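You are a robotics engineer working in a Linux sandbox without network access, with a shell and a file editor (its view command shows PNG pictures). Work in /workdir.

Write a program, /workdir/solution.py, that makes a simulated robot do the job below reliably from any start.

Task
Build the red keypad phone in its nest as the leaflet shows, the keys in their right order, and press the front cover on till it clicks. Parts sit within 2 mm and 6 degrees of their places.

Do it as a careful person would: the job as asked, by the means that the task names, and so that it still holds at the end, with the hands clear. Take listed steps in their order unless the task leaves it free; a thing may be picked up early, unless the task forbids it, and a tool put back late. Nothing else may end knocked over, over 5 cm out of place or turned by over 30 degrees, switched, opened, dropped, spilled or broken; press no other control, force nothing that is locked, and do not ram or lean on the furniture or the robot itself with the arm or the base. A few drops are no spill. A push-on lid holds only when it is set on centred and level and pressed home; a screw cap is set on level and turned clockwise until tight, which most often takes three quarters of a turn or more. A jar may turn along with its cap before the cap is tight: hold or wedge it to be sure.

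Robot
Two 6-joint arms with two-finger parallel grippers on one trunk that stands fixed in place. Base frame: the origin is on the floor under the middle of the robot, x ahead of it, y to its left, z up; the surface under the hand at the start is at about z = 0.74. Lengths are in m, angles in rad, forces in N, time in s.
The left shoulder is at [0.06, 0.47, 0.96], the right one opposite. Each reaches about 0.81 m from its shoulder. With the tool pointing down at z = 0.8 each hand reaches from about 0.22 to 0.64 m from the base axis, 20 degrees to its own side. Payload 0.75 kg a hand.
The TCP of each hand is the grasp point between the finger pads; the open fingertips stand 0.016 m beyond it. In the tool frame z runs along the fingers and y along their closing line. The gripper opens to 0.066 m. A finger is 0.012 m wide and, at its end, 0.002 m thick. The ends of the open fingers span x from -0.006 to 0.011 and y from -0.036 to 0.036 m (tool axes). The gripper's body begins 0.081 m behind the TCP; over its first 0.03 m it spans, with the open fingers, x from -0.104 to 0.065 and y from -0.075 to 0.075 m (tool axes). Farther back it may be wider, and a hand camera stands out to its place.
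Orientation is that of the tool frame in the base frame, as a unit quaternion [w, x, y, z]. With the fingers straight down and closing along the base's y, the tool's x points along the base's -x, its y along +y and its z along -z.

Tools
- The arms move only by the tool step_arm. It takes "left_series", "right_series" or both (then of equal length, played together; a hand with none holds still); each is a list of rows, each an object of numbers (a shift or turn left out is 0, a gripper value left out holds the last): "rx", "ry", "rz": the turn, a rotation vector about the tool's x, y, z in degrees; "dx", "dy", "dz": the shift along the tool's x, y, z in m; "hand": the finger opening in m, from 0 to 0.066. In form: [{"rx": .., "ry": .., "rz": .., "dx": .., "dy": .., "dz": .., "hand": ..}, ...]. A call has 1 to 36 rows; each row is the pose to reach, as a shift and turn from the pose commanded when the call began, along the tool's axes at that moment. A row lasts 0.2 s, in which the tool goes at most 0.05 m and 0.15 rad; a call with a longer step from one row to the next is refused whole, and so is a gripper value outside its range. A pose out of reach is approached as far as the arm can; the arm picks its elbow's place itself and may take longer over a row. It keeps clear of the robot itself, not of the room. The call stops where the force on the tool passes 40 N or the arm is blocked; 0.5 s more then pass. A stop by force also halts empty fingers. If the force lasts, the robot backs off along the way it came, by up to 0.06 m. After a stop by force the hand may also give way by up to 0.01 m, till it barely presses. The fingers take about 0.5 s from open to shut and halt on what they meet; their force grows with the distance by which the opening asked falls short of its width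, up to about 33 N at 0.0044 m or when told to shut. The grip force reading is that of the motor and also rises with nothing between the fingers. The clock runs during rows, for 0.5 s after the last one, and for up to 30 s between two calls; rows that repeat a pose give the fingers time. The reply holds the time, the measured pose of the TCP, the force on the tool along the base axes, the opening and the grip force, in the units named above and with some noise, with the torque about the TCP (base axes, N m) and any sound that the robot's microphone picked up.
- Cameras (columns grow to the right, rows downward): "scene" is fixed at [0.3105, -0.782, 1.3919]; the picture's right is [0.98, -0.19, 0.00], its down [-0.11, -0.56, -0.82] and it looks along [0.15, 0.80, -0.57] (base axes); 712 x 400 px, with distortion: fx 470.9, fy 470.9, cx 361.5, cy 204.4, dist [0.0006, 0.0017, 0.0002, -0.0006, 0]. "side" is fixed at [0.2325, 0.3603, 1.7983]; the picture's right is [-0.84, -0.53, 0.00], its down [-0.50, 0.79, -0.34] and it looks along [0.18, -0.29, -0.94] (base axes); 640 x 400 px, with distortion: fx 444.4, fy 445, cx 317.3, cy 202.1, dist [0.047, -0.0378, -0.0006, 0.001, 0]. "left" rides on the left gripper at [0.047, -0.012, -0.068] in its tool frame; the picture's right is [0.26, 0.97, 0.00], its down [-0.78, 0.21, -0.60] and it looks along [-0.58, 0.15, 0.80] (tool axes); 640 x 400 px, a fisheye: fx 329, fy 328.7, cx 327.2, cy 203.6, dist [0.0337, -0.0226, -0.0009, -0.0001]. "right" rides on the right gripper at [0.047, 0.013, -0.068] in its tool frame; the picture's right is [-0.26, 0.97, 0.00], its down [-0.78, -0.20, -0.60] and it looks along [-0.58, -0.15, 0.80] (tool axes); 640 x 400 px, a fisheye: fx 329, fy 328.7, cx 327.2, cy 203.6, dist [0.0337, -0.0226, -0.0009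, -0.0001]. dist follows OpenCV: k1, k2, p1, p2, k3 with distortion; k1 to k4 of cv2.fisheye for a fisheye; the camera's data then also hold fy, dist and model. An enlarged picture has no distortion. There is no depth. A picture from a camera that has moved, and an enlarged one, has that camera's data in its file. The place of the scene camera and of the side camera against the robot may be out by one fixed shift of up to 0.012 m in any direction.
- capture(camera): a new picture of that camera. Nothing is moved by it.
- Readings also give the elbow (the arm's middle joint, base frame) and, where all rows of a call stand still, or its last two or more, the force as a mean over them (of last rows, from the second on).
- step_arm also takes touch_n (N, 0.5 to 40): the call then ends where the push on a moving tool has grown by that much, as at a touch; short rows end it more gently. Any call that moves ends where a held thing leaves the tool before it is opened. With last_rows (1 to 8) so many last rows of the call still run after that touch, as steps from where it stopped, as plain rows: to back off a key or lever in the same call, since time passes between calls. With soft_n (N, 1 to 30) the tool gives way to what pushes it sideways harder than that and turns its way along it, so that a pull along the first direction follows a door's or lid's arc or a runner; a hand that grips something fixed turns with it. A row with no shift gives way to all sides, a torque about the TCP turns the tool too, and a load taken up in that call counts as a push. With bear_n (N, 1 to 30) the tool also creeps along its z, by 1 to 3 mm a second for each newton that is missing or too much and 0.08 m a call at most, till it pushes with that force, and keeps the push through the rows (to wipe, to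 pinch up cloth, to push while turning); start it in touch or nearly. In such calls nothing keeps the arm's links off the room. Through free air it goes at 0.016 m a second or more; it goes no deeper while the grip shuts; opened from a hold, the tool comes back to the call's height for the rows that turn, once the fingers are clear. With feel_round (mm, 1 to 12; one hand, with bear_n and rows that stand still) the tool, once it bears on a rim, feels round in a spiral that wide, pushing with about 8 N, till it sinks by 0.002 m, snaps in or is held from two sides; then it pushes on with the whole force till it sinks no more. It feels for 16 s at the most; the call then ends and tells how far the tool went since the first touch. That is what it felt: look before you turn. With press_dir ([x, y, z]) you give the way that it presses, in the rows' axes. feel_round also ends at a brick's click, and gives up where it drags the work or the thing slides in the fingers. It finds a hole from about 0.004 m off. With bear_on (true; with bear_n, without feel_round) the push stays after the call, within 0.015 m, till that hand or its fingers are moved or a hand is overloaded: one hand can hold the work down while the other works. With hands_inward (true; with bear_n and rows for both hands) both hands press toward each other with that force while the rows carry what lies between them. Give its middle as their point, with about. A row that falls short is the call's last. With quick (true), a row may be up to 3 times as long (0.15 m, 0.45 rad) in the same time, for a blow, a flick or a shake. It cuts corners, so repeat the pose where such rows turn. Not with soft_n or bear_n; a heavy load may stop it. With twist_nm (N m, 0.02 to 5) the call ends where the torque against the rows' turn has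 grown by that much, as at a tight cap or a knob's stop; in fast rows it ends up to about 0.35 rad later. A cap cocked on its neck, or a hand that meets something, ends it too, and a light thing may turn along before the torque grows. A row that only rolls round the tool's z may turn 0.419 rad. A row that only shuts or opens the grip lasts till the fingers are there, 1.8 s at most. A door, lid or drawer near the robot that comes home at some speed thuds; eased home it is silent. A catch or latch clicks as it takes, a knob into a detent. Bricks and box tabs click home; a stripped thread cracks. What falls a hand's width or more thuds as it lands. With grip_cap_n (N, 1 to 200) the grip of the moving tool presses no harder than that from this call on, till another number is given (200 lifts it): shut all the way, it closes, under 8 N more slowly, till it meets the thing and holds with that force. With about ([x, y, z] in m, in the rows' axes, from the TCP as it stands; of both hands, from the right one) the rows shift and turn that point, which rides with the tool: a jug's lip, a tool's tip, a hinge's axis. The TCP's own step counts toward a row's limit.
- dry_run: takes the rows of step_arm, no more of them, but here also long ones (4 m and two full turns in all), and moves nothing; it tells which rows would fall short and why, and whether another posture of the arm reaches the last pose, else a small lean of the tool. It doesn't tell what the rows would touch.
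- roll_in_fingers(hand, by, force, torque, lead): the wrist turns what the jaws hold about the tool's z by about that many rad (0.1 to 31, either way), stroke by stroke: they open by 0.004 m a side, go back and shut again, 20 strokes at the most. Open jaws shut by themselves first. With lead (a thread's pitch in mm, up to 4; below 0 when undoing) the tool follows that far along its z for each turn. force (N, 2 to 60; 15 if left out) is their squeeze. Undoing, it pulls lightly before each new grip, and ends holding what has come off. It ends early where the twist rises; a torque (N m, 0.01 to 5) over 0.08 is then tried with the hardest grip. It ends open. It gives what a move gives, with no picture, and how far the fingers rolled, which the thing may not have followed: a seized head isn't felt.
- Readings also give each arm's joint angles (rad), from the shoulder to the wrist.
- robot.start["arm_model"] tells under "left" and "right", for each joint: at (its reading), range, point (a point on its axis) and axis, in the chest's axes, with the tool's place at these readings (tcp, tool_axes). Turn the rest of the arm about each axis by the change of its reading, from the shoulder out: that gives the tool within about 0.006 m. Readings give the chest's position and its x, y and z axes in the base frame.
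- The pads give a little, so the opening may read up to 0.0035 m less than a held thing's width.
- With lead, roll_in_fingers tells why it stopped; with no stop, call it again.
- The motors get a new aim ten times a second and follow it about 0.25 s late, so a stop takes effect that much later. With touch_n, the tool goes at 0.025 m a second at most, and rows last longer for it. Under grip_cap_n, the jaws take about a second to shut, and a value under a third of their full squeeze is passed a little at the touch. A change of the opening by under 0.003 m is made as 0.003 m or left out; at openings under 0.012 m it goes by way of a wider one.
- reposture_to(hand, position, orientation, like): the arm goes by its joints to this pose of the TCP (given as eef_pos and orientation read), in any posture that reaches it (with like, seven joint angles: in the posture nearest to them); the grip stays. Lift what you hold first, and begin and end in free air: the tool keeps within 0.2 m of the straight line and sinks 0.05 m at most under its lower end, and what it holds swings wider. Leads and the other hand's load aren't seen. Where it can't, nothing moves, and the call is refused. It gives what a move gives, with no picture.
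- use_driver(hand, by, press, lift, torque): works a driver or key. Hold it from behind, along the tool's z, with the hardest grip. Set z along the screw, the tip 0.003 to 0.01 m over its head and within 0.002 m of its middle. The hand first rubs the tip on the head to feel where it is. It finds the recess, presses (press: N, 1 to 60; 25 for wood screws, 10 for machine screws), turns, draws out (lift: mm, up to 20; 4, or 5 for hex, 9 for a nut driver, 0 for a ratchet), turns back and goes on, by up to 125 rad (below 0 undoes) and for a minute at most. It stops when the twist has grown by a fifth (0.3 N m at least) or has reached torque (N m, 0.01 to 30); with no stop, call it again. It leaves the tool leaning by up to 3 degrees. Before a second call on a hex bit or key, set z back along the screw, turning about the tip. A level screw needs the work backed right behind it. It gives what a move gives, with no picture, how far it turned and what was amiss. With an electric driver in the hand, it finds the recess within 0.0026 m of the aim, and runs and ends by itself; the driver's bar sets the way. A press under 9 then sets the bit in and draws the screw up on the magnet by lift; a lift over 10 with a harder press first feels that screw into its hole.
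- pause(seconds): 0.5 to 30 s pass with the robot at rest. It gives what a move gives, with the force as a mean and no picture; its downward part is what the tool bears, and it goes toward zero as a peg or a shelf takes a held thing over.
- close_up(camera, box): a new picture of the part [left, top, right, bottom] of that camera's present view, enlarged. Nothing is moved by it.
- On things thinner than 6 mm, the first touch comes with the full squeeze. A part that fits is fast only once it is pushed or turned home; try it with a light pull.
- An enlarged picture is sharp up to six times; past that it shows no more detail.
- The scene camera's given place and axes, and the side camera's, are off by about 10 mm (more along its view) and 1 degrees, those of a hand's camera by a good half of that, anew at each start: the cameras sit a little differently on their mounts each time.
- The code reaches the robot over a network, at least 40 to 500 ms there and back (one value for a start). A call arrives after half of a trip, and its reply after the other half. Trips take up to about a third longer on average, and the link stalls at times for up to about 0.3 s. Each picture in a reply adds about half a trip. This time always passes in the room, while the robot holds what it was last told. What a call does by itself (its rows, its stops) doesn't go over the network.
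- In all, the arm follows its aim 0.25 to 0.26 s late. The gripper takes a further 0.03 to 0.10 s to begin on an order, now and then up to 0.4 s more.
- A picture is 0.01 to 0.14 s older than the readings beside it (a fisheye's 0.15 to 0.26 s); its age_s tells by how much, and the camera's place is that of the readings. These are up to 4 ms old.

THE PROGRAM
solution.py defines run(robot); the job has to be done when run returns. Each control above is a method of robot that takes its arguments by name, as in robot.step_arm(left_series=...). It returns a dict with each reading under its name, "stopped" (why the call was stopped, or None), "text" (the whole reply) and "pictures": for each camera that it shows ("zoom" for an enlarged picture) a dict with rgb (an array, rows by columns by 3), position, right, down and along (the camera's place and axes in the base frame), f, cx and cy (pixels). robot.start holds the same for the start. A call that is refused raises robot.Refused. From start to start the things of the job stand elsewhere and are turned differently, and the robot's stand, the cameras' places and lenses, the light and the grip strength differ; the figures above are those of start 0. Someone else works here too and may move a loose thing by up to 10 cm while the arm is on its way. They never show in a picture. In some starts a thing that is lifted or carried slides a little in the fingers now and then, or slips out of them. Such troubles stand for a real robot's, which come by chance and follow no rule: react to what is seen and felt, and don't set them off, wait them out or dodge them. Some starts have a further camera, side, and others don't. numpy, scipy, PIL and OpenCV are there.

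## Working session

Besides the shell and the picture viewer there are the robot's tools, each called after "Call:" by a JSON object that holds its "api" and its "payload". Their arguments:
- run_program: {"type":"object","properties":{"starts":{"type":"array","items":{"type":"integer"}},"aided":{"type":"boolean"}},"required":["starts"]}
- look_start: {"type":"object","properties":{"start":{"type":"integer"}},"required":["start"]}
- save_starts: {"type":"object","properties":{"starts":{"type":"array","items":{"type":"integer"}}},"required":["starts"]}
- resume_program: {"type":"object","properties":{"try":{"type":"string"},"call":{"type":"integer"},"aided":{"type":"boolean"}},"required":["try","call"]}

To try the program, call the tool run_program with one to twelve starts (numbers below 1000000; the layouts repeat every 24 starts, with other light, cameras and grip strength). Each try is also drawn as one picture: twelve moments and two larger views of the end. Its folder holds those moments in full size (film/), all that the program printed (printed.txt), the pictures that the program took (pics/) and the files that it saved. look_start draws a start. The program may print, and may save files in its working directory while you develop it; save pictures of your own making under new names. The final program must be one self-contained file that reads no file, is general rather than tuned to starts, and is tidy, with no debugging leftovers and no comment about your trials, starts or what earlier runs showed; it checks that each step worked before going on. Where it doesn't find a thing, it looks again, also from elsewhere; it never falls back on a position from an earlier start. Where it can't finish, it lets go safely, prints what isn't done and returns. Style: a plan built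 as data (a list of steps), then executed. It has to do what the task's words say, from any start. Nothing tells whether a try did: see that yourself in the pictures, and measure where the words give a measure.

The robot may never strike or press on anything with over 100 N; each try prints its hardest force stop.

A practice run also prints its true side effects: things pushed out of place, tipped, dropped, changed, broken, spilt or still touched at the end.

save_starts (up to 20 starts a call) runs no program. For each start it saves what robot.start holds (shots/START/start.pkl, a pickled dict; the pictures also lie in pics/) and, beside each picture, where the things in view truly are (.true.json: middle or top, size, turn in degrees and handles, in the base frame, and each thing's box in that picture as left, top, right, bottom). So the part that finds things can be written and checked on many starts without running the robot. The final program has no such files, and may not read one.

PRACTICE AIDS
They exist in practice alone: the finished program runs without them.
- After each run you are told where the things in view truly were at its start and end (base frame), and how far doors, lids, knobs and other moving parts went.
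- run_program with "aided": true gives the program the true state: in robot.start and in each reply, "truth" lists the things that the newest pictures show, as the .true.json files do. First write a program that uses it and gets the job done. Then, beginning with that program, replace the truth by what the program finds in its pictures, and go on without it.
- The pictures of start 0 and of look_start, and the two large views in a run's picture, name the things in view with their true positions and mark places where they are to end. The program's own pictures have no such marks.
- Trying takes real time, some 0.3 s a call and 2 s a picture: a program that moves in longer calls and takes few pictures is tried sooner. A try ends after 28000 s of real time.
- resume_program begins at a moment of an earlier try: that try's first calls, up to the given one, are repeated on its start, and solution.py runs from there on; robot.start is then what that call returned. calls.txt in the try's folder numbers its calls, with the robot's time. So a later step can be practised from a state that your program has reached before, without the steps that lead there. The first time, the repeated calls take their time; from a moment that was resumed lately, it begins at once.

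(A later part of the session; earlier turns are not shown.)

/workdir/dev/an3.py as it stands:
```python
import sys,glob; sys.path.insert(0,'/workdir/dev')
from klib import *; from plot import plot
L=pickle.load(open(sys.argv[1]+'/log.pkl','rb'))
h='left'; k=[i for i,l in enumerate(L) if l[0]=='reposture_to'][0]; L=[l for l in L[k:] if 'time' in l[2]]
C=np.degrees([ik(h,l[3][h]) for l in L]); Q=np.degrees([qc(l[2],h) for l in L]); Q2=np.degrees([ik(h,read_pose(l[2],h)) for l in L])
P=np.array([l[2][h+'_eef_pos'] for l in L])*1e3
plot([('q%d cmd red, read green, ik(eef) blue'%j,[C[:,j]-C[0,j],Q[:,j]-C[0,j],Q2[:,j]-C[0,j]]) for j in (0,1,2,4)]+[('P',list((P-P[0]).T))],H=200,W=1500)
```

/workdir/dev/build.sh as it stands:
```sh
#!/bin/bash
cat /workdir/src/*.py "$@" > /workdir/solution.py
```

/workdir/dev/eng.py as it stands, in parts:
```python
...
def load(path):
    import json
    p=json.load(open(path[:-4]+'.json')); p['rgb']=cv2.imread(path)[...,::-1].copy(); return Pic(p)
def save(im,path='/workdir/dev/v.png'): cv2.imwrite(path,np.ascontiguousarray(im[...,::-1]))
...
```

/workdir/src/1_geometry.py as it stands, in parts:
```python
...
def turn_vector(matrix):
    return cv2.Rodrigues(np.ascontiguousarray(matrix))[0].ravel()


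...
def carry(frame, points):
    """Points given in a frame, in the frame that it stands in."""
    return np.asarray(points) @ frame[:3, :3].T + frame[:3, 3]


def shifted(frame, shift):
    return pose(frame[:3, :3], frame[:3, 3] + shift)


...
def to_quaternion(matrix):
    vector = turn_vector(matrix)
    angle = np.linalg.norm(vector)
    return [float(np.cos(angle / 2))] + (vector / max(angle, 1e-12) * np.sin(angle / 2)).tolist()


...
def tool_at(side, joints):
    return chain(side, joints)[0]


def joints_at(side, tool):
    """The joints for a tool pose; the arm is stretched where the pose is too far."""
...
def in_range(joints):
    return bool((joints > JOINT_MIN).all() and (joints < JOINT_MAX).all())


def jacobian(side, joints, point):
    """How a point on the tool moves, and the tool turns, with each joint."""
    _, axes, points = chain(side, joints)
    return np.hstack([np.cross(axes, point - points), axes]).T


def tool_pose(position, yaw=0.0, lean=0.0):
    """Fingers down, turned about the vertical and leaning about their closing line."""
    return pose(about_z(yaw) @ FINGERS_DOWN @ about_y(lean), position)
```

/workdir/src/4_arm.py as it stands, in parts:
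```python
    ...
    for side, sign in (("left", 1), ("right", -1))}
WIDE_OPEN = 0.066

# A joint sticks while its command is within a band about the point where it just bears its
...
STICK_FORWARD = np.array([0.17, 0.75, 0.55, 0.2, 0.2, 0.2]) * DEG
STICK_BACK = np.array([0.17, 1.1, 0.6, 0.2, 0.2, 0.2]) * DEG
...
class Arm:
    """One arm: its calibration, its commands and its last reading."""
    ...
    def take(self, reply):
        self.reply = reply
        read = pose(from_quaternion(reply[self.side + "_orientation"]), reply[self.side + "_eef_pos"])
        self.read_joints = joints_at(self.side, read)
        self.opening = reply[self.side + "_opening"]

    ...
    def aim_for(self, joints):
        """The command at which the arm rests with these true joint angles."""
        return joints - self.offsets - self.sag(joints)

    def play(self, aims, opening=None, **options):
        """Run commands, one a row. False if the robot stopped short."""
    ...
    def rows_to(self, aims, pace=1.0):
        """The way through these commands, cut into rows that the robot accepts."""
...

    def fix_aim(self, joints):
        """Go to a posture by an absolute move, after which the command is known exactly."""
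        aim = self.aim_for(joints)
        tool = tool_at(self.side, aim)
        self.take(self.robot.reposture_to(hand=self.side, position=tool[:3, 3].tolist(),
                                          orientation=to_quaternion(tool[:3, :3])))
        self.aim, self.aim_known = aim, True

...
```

```bash
cd /workdir && export OMP_NUM_THREADS=1 OPENBLAS_NUM_THREADS=1 && python3 dev/an3.py runs/014_start0 && cp dev/v.png dev/v0.png && python3 dev/an3.py runs/014_start1 && cp dev/v.png dev/v1.png; cat dev/x1.py dev/an5.py
```

```text
import pickle
def run(robot):
    arms={s:Arm(robot,s) for s in('left','right')}; a=arms['left']; r=arms['right']
    r.play(r.rows_to([r.aim_for(joints_at('right',tool_pose([0.35,-0.3,0.95])))]))
    q=joints_at('left',tool_pose([0.42,0.15,0.88],np.pi,0.4)); a.play(a.rows_to([a.aim_for(q)])); a.fix_aim(q)
    rng=np.random.default_rng(int(abs(robot.start['left_eef_pos'][0])*1e4)); log=[]
    for n in range(20):
        v=n%5
        while True:
            T=tool_pose([rng.uniform(0.48,0.58),rng.uniform(0.02,0.12),0.81],np.pi,rng.uniform(10,35)*DEG); qd=joints_at('left',T)
            if in_range(qd) and qd[2]<1.2: break
        a.play(a.rows_to([a.aim_for(joints_at('left',shifted(T,UP*0.045)))]))
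        q=joints_at('left',shifted(T,UP*0.004)); s=np.sign(q-a.joints)
        a.play(a.rows_to([a.aim_for(q)+np.where(s>0,STICK_FORWARD,-STICK_BACK)*0.8*(np.abs(q-a.joints)>0.3*DEG)],0.4))
        tip=carry(T,TIP); J=jacobian('left',qd,tip); I=np.zeros(6); E=[]
        for i in range(14):
            e=np.r_[tip-carry(a.tool,TIP),turn_vector(T[:3,:3]@a.tool[:3,:3].T)]; E.append(np.r_[e,a.reply['time']])
            dq=np.linalg.solve(J,e*[1,1,1,.3,.3,.3])
            if v==0: u=np.clip(CREEP_GAIN*dq+I,-0.8*STICK_BACK,0.8*STICK_FORWARD); I+=0.2*np.clip(CREEP_GAIN*dq,-0.4*STICK_BACK,0.4*STICK_FORWARD)
            if v==1: u=np.clip(0.5*CREEP_GAIN*dq+I,-0.8*STICK_BACK,0.8*STICK_FORWARD); I+=0.2*np.clip(0.5*CREEP_GAIN*dq,-0.4*STICK_BACK,0.4*STICK_FORWARD)
            if v==2: u=np.clip(CREEP_GAIN*dq,-0.9*STICK_BACK,0.9*STICK_FORWARD)+I; I+=np.clip(dq,-0.1*DEG,0.1*DEG)
            if v==3:
                k=np.array([2,2,6,.3,.3,.3]); u=np.linalg.solve(J,np.clip(k*e,-np.array([.002,.002,.007,1,1,1]),[.002,.002,.007,1,1,1]))+I; I+=np.linalg.solve(J,np.clip(e*[.5,.5,.7,0,0,0],-.001,.001))
            if v==4:
                W=np.diag([1,1,1,.03,.03,.03]); M=np.array([1,.5,1,.7,.7,1]); A=W@J*M
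                dq=M*np.linalg.solve(A.T@A+1e-5*np.eye(6),A.T@W@(e*[1,1,1,.5,.5,.5]))
                u=np.clip([2,8,2.5,1,1,1]*dq,-0.8*STICK_BACK,0.8*STICK_FORWARD)+I; I+=np.clip(dq*0.7,-0.1*DEG,0.1*DEG)
            a.play([a.aim_for(qd)+u])
        log.append((v,qd,np.array(E),I))
    pickle.dump(log,open('log.pkl','wb'))
import pickle,glob,sys,numpy as np
sys.path.insert(0,'dev'); from plot import plot
np.set_printoptions(linewidth=200,suppress=True,precision=2)
L=[l for f in sorted(glob.glob('runs/%s_*/log.pkl'%sys.argv[1])) for l in pickle.load(open(f,'rb'))]
P=[]
for v in sorted({l[0] for l in L}):
    E=np.array([l[2] for l in L if l[0]==v]); xy=np.linalg.norm(E[...,:2],axis=2)*1e3; z=E[...,2]*1e3; o=np.degrees(np.linalg.norm(E[...,3:6],axis=2))
    print(v,'xy',np.sqrt((xy**2).mean(0))); print('   z',np.sqrt((z**2).mean(0)),'ori',np.sqrt((o[:,6:]**2).mean()),'ok',((xy<0.35)&(np.abs(z)<0.4))[:,6:].mean().round(2),'I',np.degrees(np.mean([l[3] for l in L if l[0]==v],0)))
    E=E[:6].reshape(-1,7); P.append(('v%d'%v,[np.clip(E[:,k]*1e3,-4,4) for k in range(3)]))
plot(P,H=170,W=1400)
```

View /workdir/dev/v0.png

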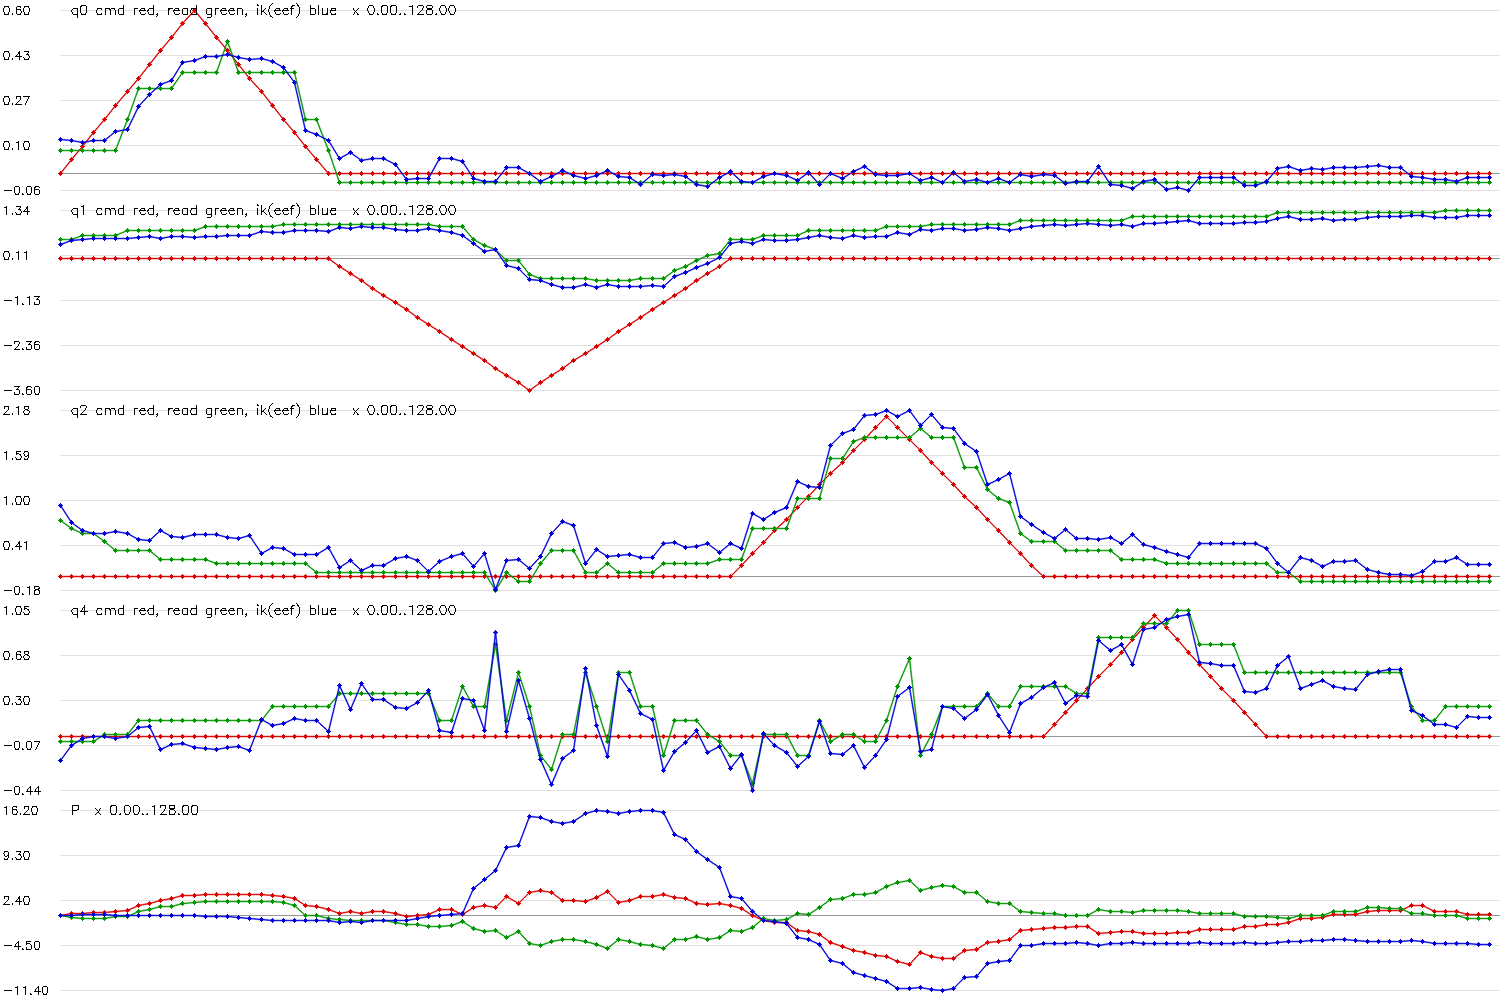

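View /workdir/dev/v1.png

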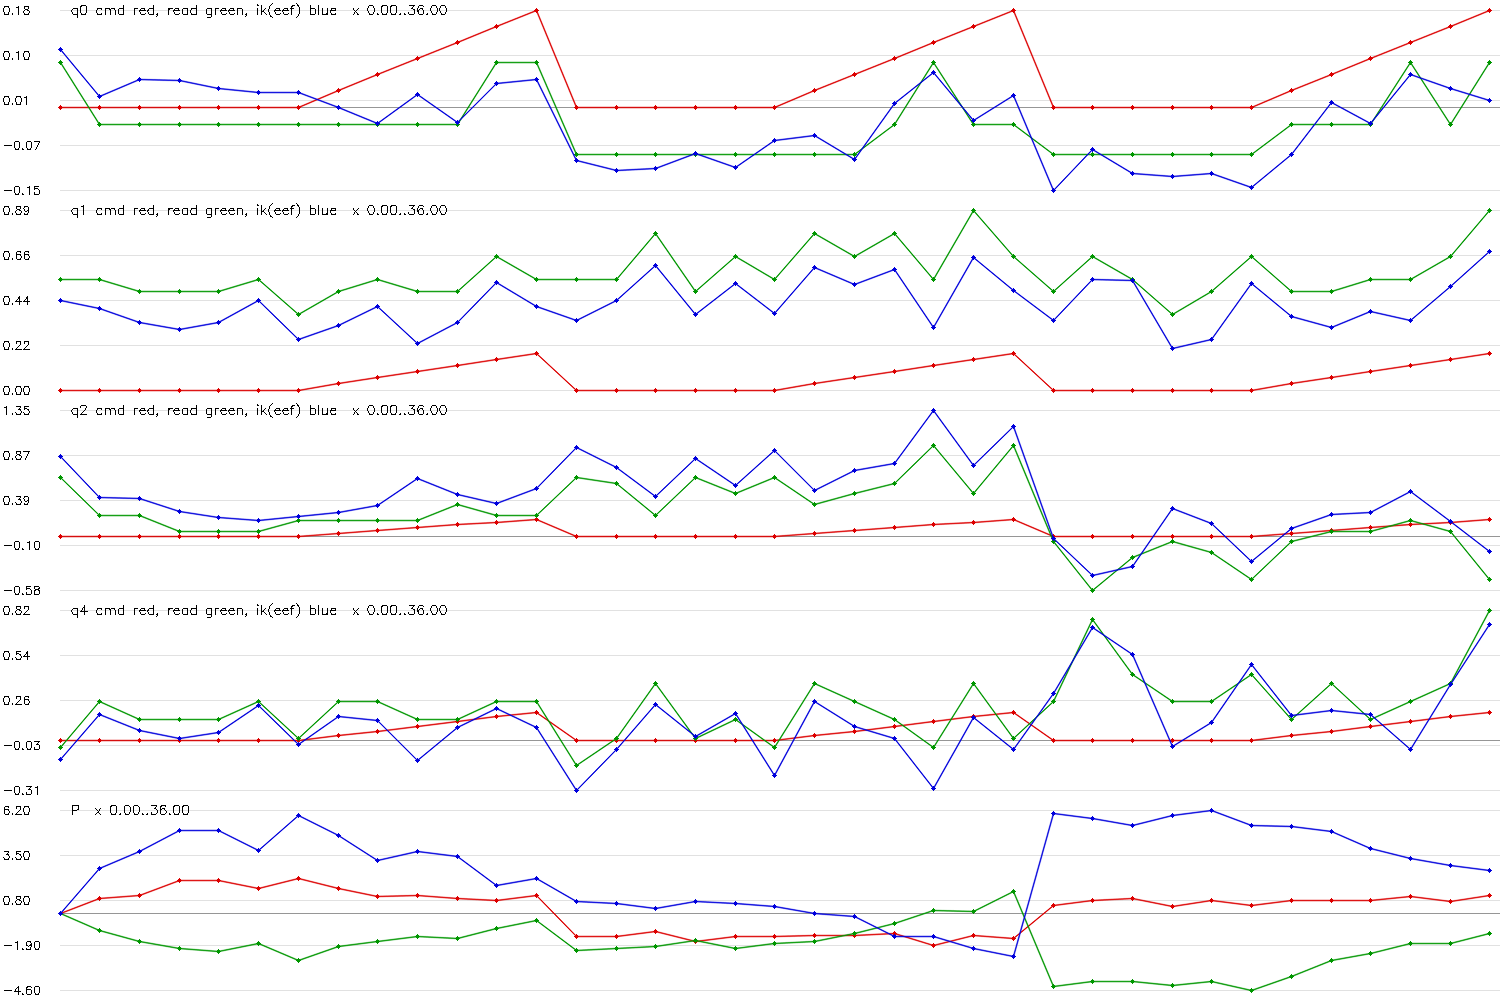

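```bash
cd /workdir && python3 - <<'E'
s=open('src/4_arm.py').read()
s=s.replace('''    def fix_aim(self, joints):
        """Go to a posture by an absolute move, after which the command is known exactly."""
        aim = self.aim_for(joints)
        tool = tool_at(self.side, aim)
        self.take(self.robot.reposture_to(hand=self.side, position=tool[:3, 3].tolist(),
                                          orientation=to_quaternion(tool[:3, :3])))
''','''    def command(self, aim):
        """Go to a posture by an absolute move, after which the command is known exactly."""
        tool = tool_at(self.side, aim)
        like = np.insert(aim * JOINT_SIGNS[self.side], 2, 0.0)
        self.take(self.robot.reposture_to(hand=self.side, position=tool[:3, 3].tolist(),
                                          orientation=to_quaternion(tool[:3, :3]), like=like.tolist()))
''').replace('WIDE_OPEN = 0.066','WIDE_OPEN = 0.066\nJOINT_SIGNS = {"left": np.array([-1.0, 1, 1, -1, 1, -1]), "right": np.ones(6)}')
open('src/4_arm.py','w').write(s)
E
cat > dev/x2.py <<'E'
import pickle
def run(robot):
    arms={s:Arm(robot,s) for s in('left','right')}; a=arms['left']; r=arms['right']
    r.play(r.rows_to([r.aim_for(joints_at('right',tool_pose([0.35,-0.3,0.95])))]))
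    q=joints_at('left',tool_pose([0.42,0.15,0.88],np.pi,0.4)); a.play(a.rows_to([a.aim_for(q)])); a.command(a.aim_for(q))
    rng=np.random.default_rng(int(abs(robot.start['left_eef_pos'][0])*1e4)); log=[]; raw=[]
    for n in range(20):
        v=n%4
        while True:
            T=tool_pose([rng.uniform(0.48,0.58),rng.uniform(0.02,0.12),0.81],np.pi,rng.uniform(10,35)*DEG); qd=joints_at('left',T)
            if in_range(qd) and qd[2]<1.2: break
        a.command(a.aim_for(joints_at('left',shifted(T,UP*0.045))))
        q=joints_at('left',shifted(T,UP*0.004)); s=np.sign(q-a.joints)
        a.command(a.aim_for(q)+np.where(s>0,STICK_FORWARD,-STICK_BACK)*0.8*(np.abs(q-a.joints)>0.3*DEG))
        tip=carry(T,TIP); J=jacobian('left',qd,tip); I=np.zeros(6); E=[]
        for i in range(14):
            e=np.r_[tip-carry(a.tool,TIP),turn_vector(T[:3,:3]@a.tool[:3,:3].T)]; E.append(np.r_[e,a.reply['time']])
            W=np.diag([1,1,1,.03,.03,.03]); M=np.array([1,.5,1,.7,.7,1]); A=W@J*M
            dq=M*np.linalg.solve(A.T@A+1e-5*np.eye(6),A.T@W@(e*[1,1,1,.5,.5,.5]))
            if v==0: u=np.clip([2,8,2.5,1,1,1]*dq,-0.8*STICK_BACK,0.8*STICK_FORWARD)+I; I+=np.clip(dq*0.7,-0.1*DEG,0.1*DEG)
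            if v==1: u=np.clip([2,4,2,.5,.5,.5]*dq,-0.8*STICK_BACK,0.8*STICK_FORWARD)+I; I+=np.clip(dq*0.7,-0.1*DEG,0.1*DEG)
            if v==2: u=np.clip([1,3,1,0,0,0]*dq,-0.8*STICK_BACK,0.8*STICK_FORWARD)+I; I+=np.clip(dq*0.7,-0.1*DEG,0.1*DEG)
            if v==3:
                dq=np.linalg.solve(J,e*[1,1,1,0,0,0]); u=np.clip([2,4,2,.5,.5,.5]*dq,-0.8*STICK_BACK,0.8*STICK_FORWARD)+I; I+=np.clip(dq*0.7,-0.1*DEG,0.1*DEG)
            b=a.read_joints.copy(); t=a.reply['time']; a.command(a.aim_for(qd)+u); raw.append(np.r_[b,a.aim,a.read_joints,a.reply['time']-t])
        log.append((v,qd,np.array(E),I))
    pickle.dump(log,open('log.pkl','wb')); np.save('raw.npy',raw)
E
dev/build.sh dev/x2.py
```

```text
(no output)
```

Call:
{"api": "run_program", "payload": {"starts": [0,1], "aided": true}}

```text
start 0: the program ran to its end; ended at 303 s after 324 calls; force stops 0; side effects: none; picture: runs/015_start0/film.png
truly, at the start (base frame, m): red back shell middle [0.371, 0.086, 0.746], turned 10.0 degrees; white battery middle [0.564, 0.243, 0.743], turned -117.0 degrees; ringer speaker middle [0.49, 0.282, 0.753], turned -90.0 degrees; keypad board middle [0.591, 0.426, 0.748], turned -82.0 degrees; small display middle [0.632, -0.037, 0.753], turned -75.0 degrees; earpiece middle [0.49, 0.382, 0.753], turned -90.0 degrees; key frame middle [0.439, -0.035, 0.741], turned -70.0 degrees; call key row middle [0.611, -0.109, 0.752], turned -104.0 degrees; key row one to three middle [0.407, -0.105, 0.743], turned -115.0 degrees; key row four to six middle [0.652, -0.168, 0.743], turned -87.0 degrees; key row seven to nine middle [0.467, -0.126, 0.754], turned -92.0 degrees; star key row middle [0.493, -0.11, 0.752], turned -86.0 degrees; red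 front cover middle [0.631, -0.313, 0.744], turned -146.0 degrees
truly, at the end (base frame, m): red back shell middle [0.371, 0.086, 0.746], turned 10.0 degrees; white battery middle [0.564, 0.243, 0.743], turned -117.0 degrees; ringer speaker middle [0.49, 0.282, 0.753], turned -90.0 degrees; keypad board middle [0.591, 0.426, 0.748], turned -82.0 degrees; small display middle [0.632, -0.037, 0.753], turned -75.0 degrees; earpiece middle [0.49, 0.382, 0.753], turned -90.0 degrees; key frame middle [0.439, -0.035, 0.741], turned -70.0 degrees; call key row middle [0.611, -0.109, 0.752], turned -104.0 degrees; key row one to three middle [0.407, -0.105, 0.743], turned -115.0 degrees; key row four to six middle [0.652, -0.168, 0.743], turned -87.0 degrees; key row seven to nine middle [0.467, -0.126, 0.754], turned -92.0 degrees; star key row middle [0.493, -0.11, 0.752], turned -86.0 degrees; red front cover middle [0.631, -0.313, 0.744], turned -146.0 degrees; leaflet middle [0.792, 0.123, 0.873], turned -85.0 degrees

start 1: the program ran to its end; ended at 262 s after 324 calls; force stops 0; side effects: none; picture: runs/015_start1/film.png
truly, at the start (base frame, m): red back shell middle [0.552, 0.138, 0.746], turned -89.0 degrees; white battery middle [0.663, 0.219, 0.743], turned -66.0 degrees; ringer speaker middle [0.49, 0.232, 0.753], turned -90.0 degrees; vibration motor middle [0.49, 0.282, 0.753], turned -90.0 degrees; keypad board middle [0.601, 0.345, 0.752], turned -84.0 degrees; small display middle [0.662, -0.083, 0.749], turned -66.0 degrees; earpiece middle [0.49, 0.333, 0.753], turned -90.0 degrees; key frame middle [0.522, -0.08, 0.752], turned -102.0 degrees; call key row middle [0.59, -0.11, 0.743], turned -110.0 degrees;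 key row one to three middle [0.397, -0.059, 0.743], turned -123.0 degrees; key row four to six middle [0.61, -0.217, 0.743], turned -67.0 degrees; key row seven to nine middle [0.443, -0.147, 0.743], turned -126.0 degrees; star key row middle [0.565, -0.197, 0.751], turned -79.0 degrees; red front cover middle [0.651, -0.357, 0.744], turned -111.0 degrees
truly, at the end (base frame, m): red back shell middle [0.552, 0.138, 0.746], turned -89.0 degrees; white battery middle [0.663, 0.219, 0.743], turned -66.0 degrees; ringer speaker middle [0.49, 0.232, 0.753], turned -90.0 degrees; keypad board middle [0.601, 0.345, 0.752], turned -84.0 degrees; small display middle [0.662, -0.083, 0.749], turned -66.0 degrees; key frame middle [0.522, -0.08, 0.752], turned -102.0 degrees; call key row middle [0.59, -0.11, 0.743], turned -110.0 degrees; key row one to three middle [0.397, -0.059, 0.743], turned -123.0 degrees; key row four to six middle [0.61, -0.217, 0.743], turned -67.0 degrees; key row seven to nine middle [0.443, -0.147, 0.743], turned -126.0 degrees; star key row middle [0.565, -0.197, 0.751], turned -79.0 degrees; red front cover middle [0.651, -0.357, 0.744], turned -111.0 degrees; leaflet middle [0.819, 0.027, 0.873], turned -90.0 degrees
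```

```bash
cd /workdir && export OMP_NUM_THREADS=1 OPENBLAS_NUM_THREADS=1 && python3 dev/an5.py 015 && python3 - <<'E'
import numpy as np,glob
np.set_printoptions(linewidth=200,suppress=True,precision=2)
R=np.vstack([np.load(f) for f in glob.glob('runs/015_*/raw.npy')])
b,c,a=np.degrees(R[:,:6]),np.degrees(R[:,6:12]),np.degrees(R[:,12:18])
import cv2
im=np.full((800,1500,3),255,np.uint8)
for j in range(6):
    x=c[:,j]-b[:,j]; y=a[:,j]-b[:,j]; ox,oy=(j%3)*500+250,(j//3)*400+200
    sx=100 if j==1 else 200; 
    x0=np.median(x)
    cv2.line(im,(ox-240,oy),(ox+240,oy),(200,200,200)); cv2.line(im,(ox,oy-190),(ox,oy+190),(200,200,200))
    for u,v in zip(x-x0,y): cv2.circle(im,(int(ox+u*sx),int(oy-v*200)),1,(0,0,200),-1)
    cv2.putText(im,'q%d x0 %.2f'%(j,x0),(ox-240,oy-180),0,.5,(0,0,0))
cv2.imwrite('dev/v1.png',im)
E
```

```text
0 xy [1.22 0.83 0.77 0.87 0.58 0.84 0.76 0.54 0.75 0.7  0.73 0.72 0.73 0.85]
   z [7.91 2.29 1.07 1.09 1.12 1.35 0.87 0.76 1.67 0.81 0.7  0.84 1.55 0.78] ori 0.2451086183930871 ok 0.12 I [-0.    0.01  0.01  0.09 -0.03  0.  ]
1 xy [1.16 0.95 1.04 1.08 0.92 0.8  0.73 0.53 1.01 0.92 0.67 0.75 0.76 0.66]
   z [7.2  2.57 1.58 0.99 1.39 2.1  1.05 1.65 2.04 1.95 0.74 1.22 1.78 1.49] ori 0.25387822352656725 ok 0.09 I [ 0.01  0.15  0.03  0.1  -0.05  0.03]
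2 xy [1.37 0.83 0.99 0.88 0.86 0.79 0.72 0.88 0.85 0.7  0.81 0.75 0.66 0.68]
   z [7.6  2.61 1.33 1.32 0.95 0.99 0.45 1.47 1.35 1.11 1.03 1.46 1.42 1.55] ori 0.2216423970534051 ok 0.08 I [-0.   -0.25  0.27 -0.   -0.07  0.11]
3 xy [1.28 1.22 0.79 1.3  0.77 0.7  0.82 0.72 0.57 0.58 0.68 0.71 0.65 0.89]
   z [7.58 1.86 1.17 1.57 1.66 2.21 1.55 1.17 0.92 1.15 1.67 1.6  1.42 1.62] ori 0.3120620615826065 ok 0.16 I [-0.   -0.1   0.05  0.07  0.05 -0.07]
```

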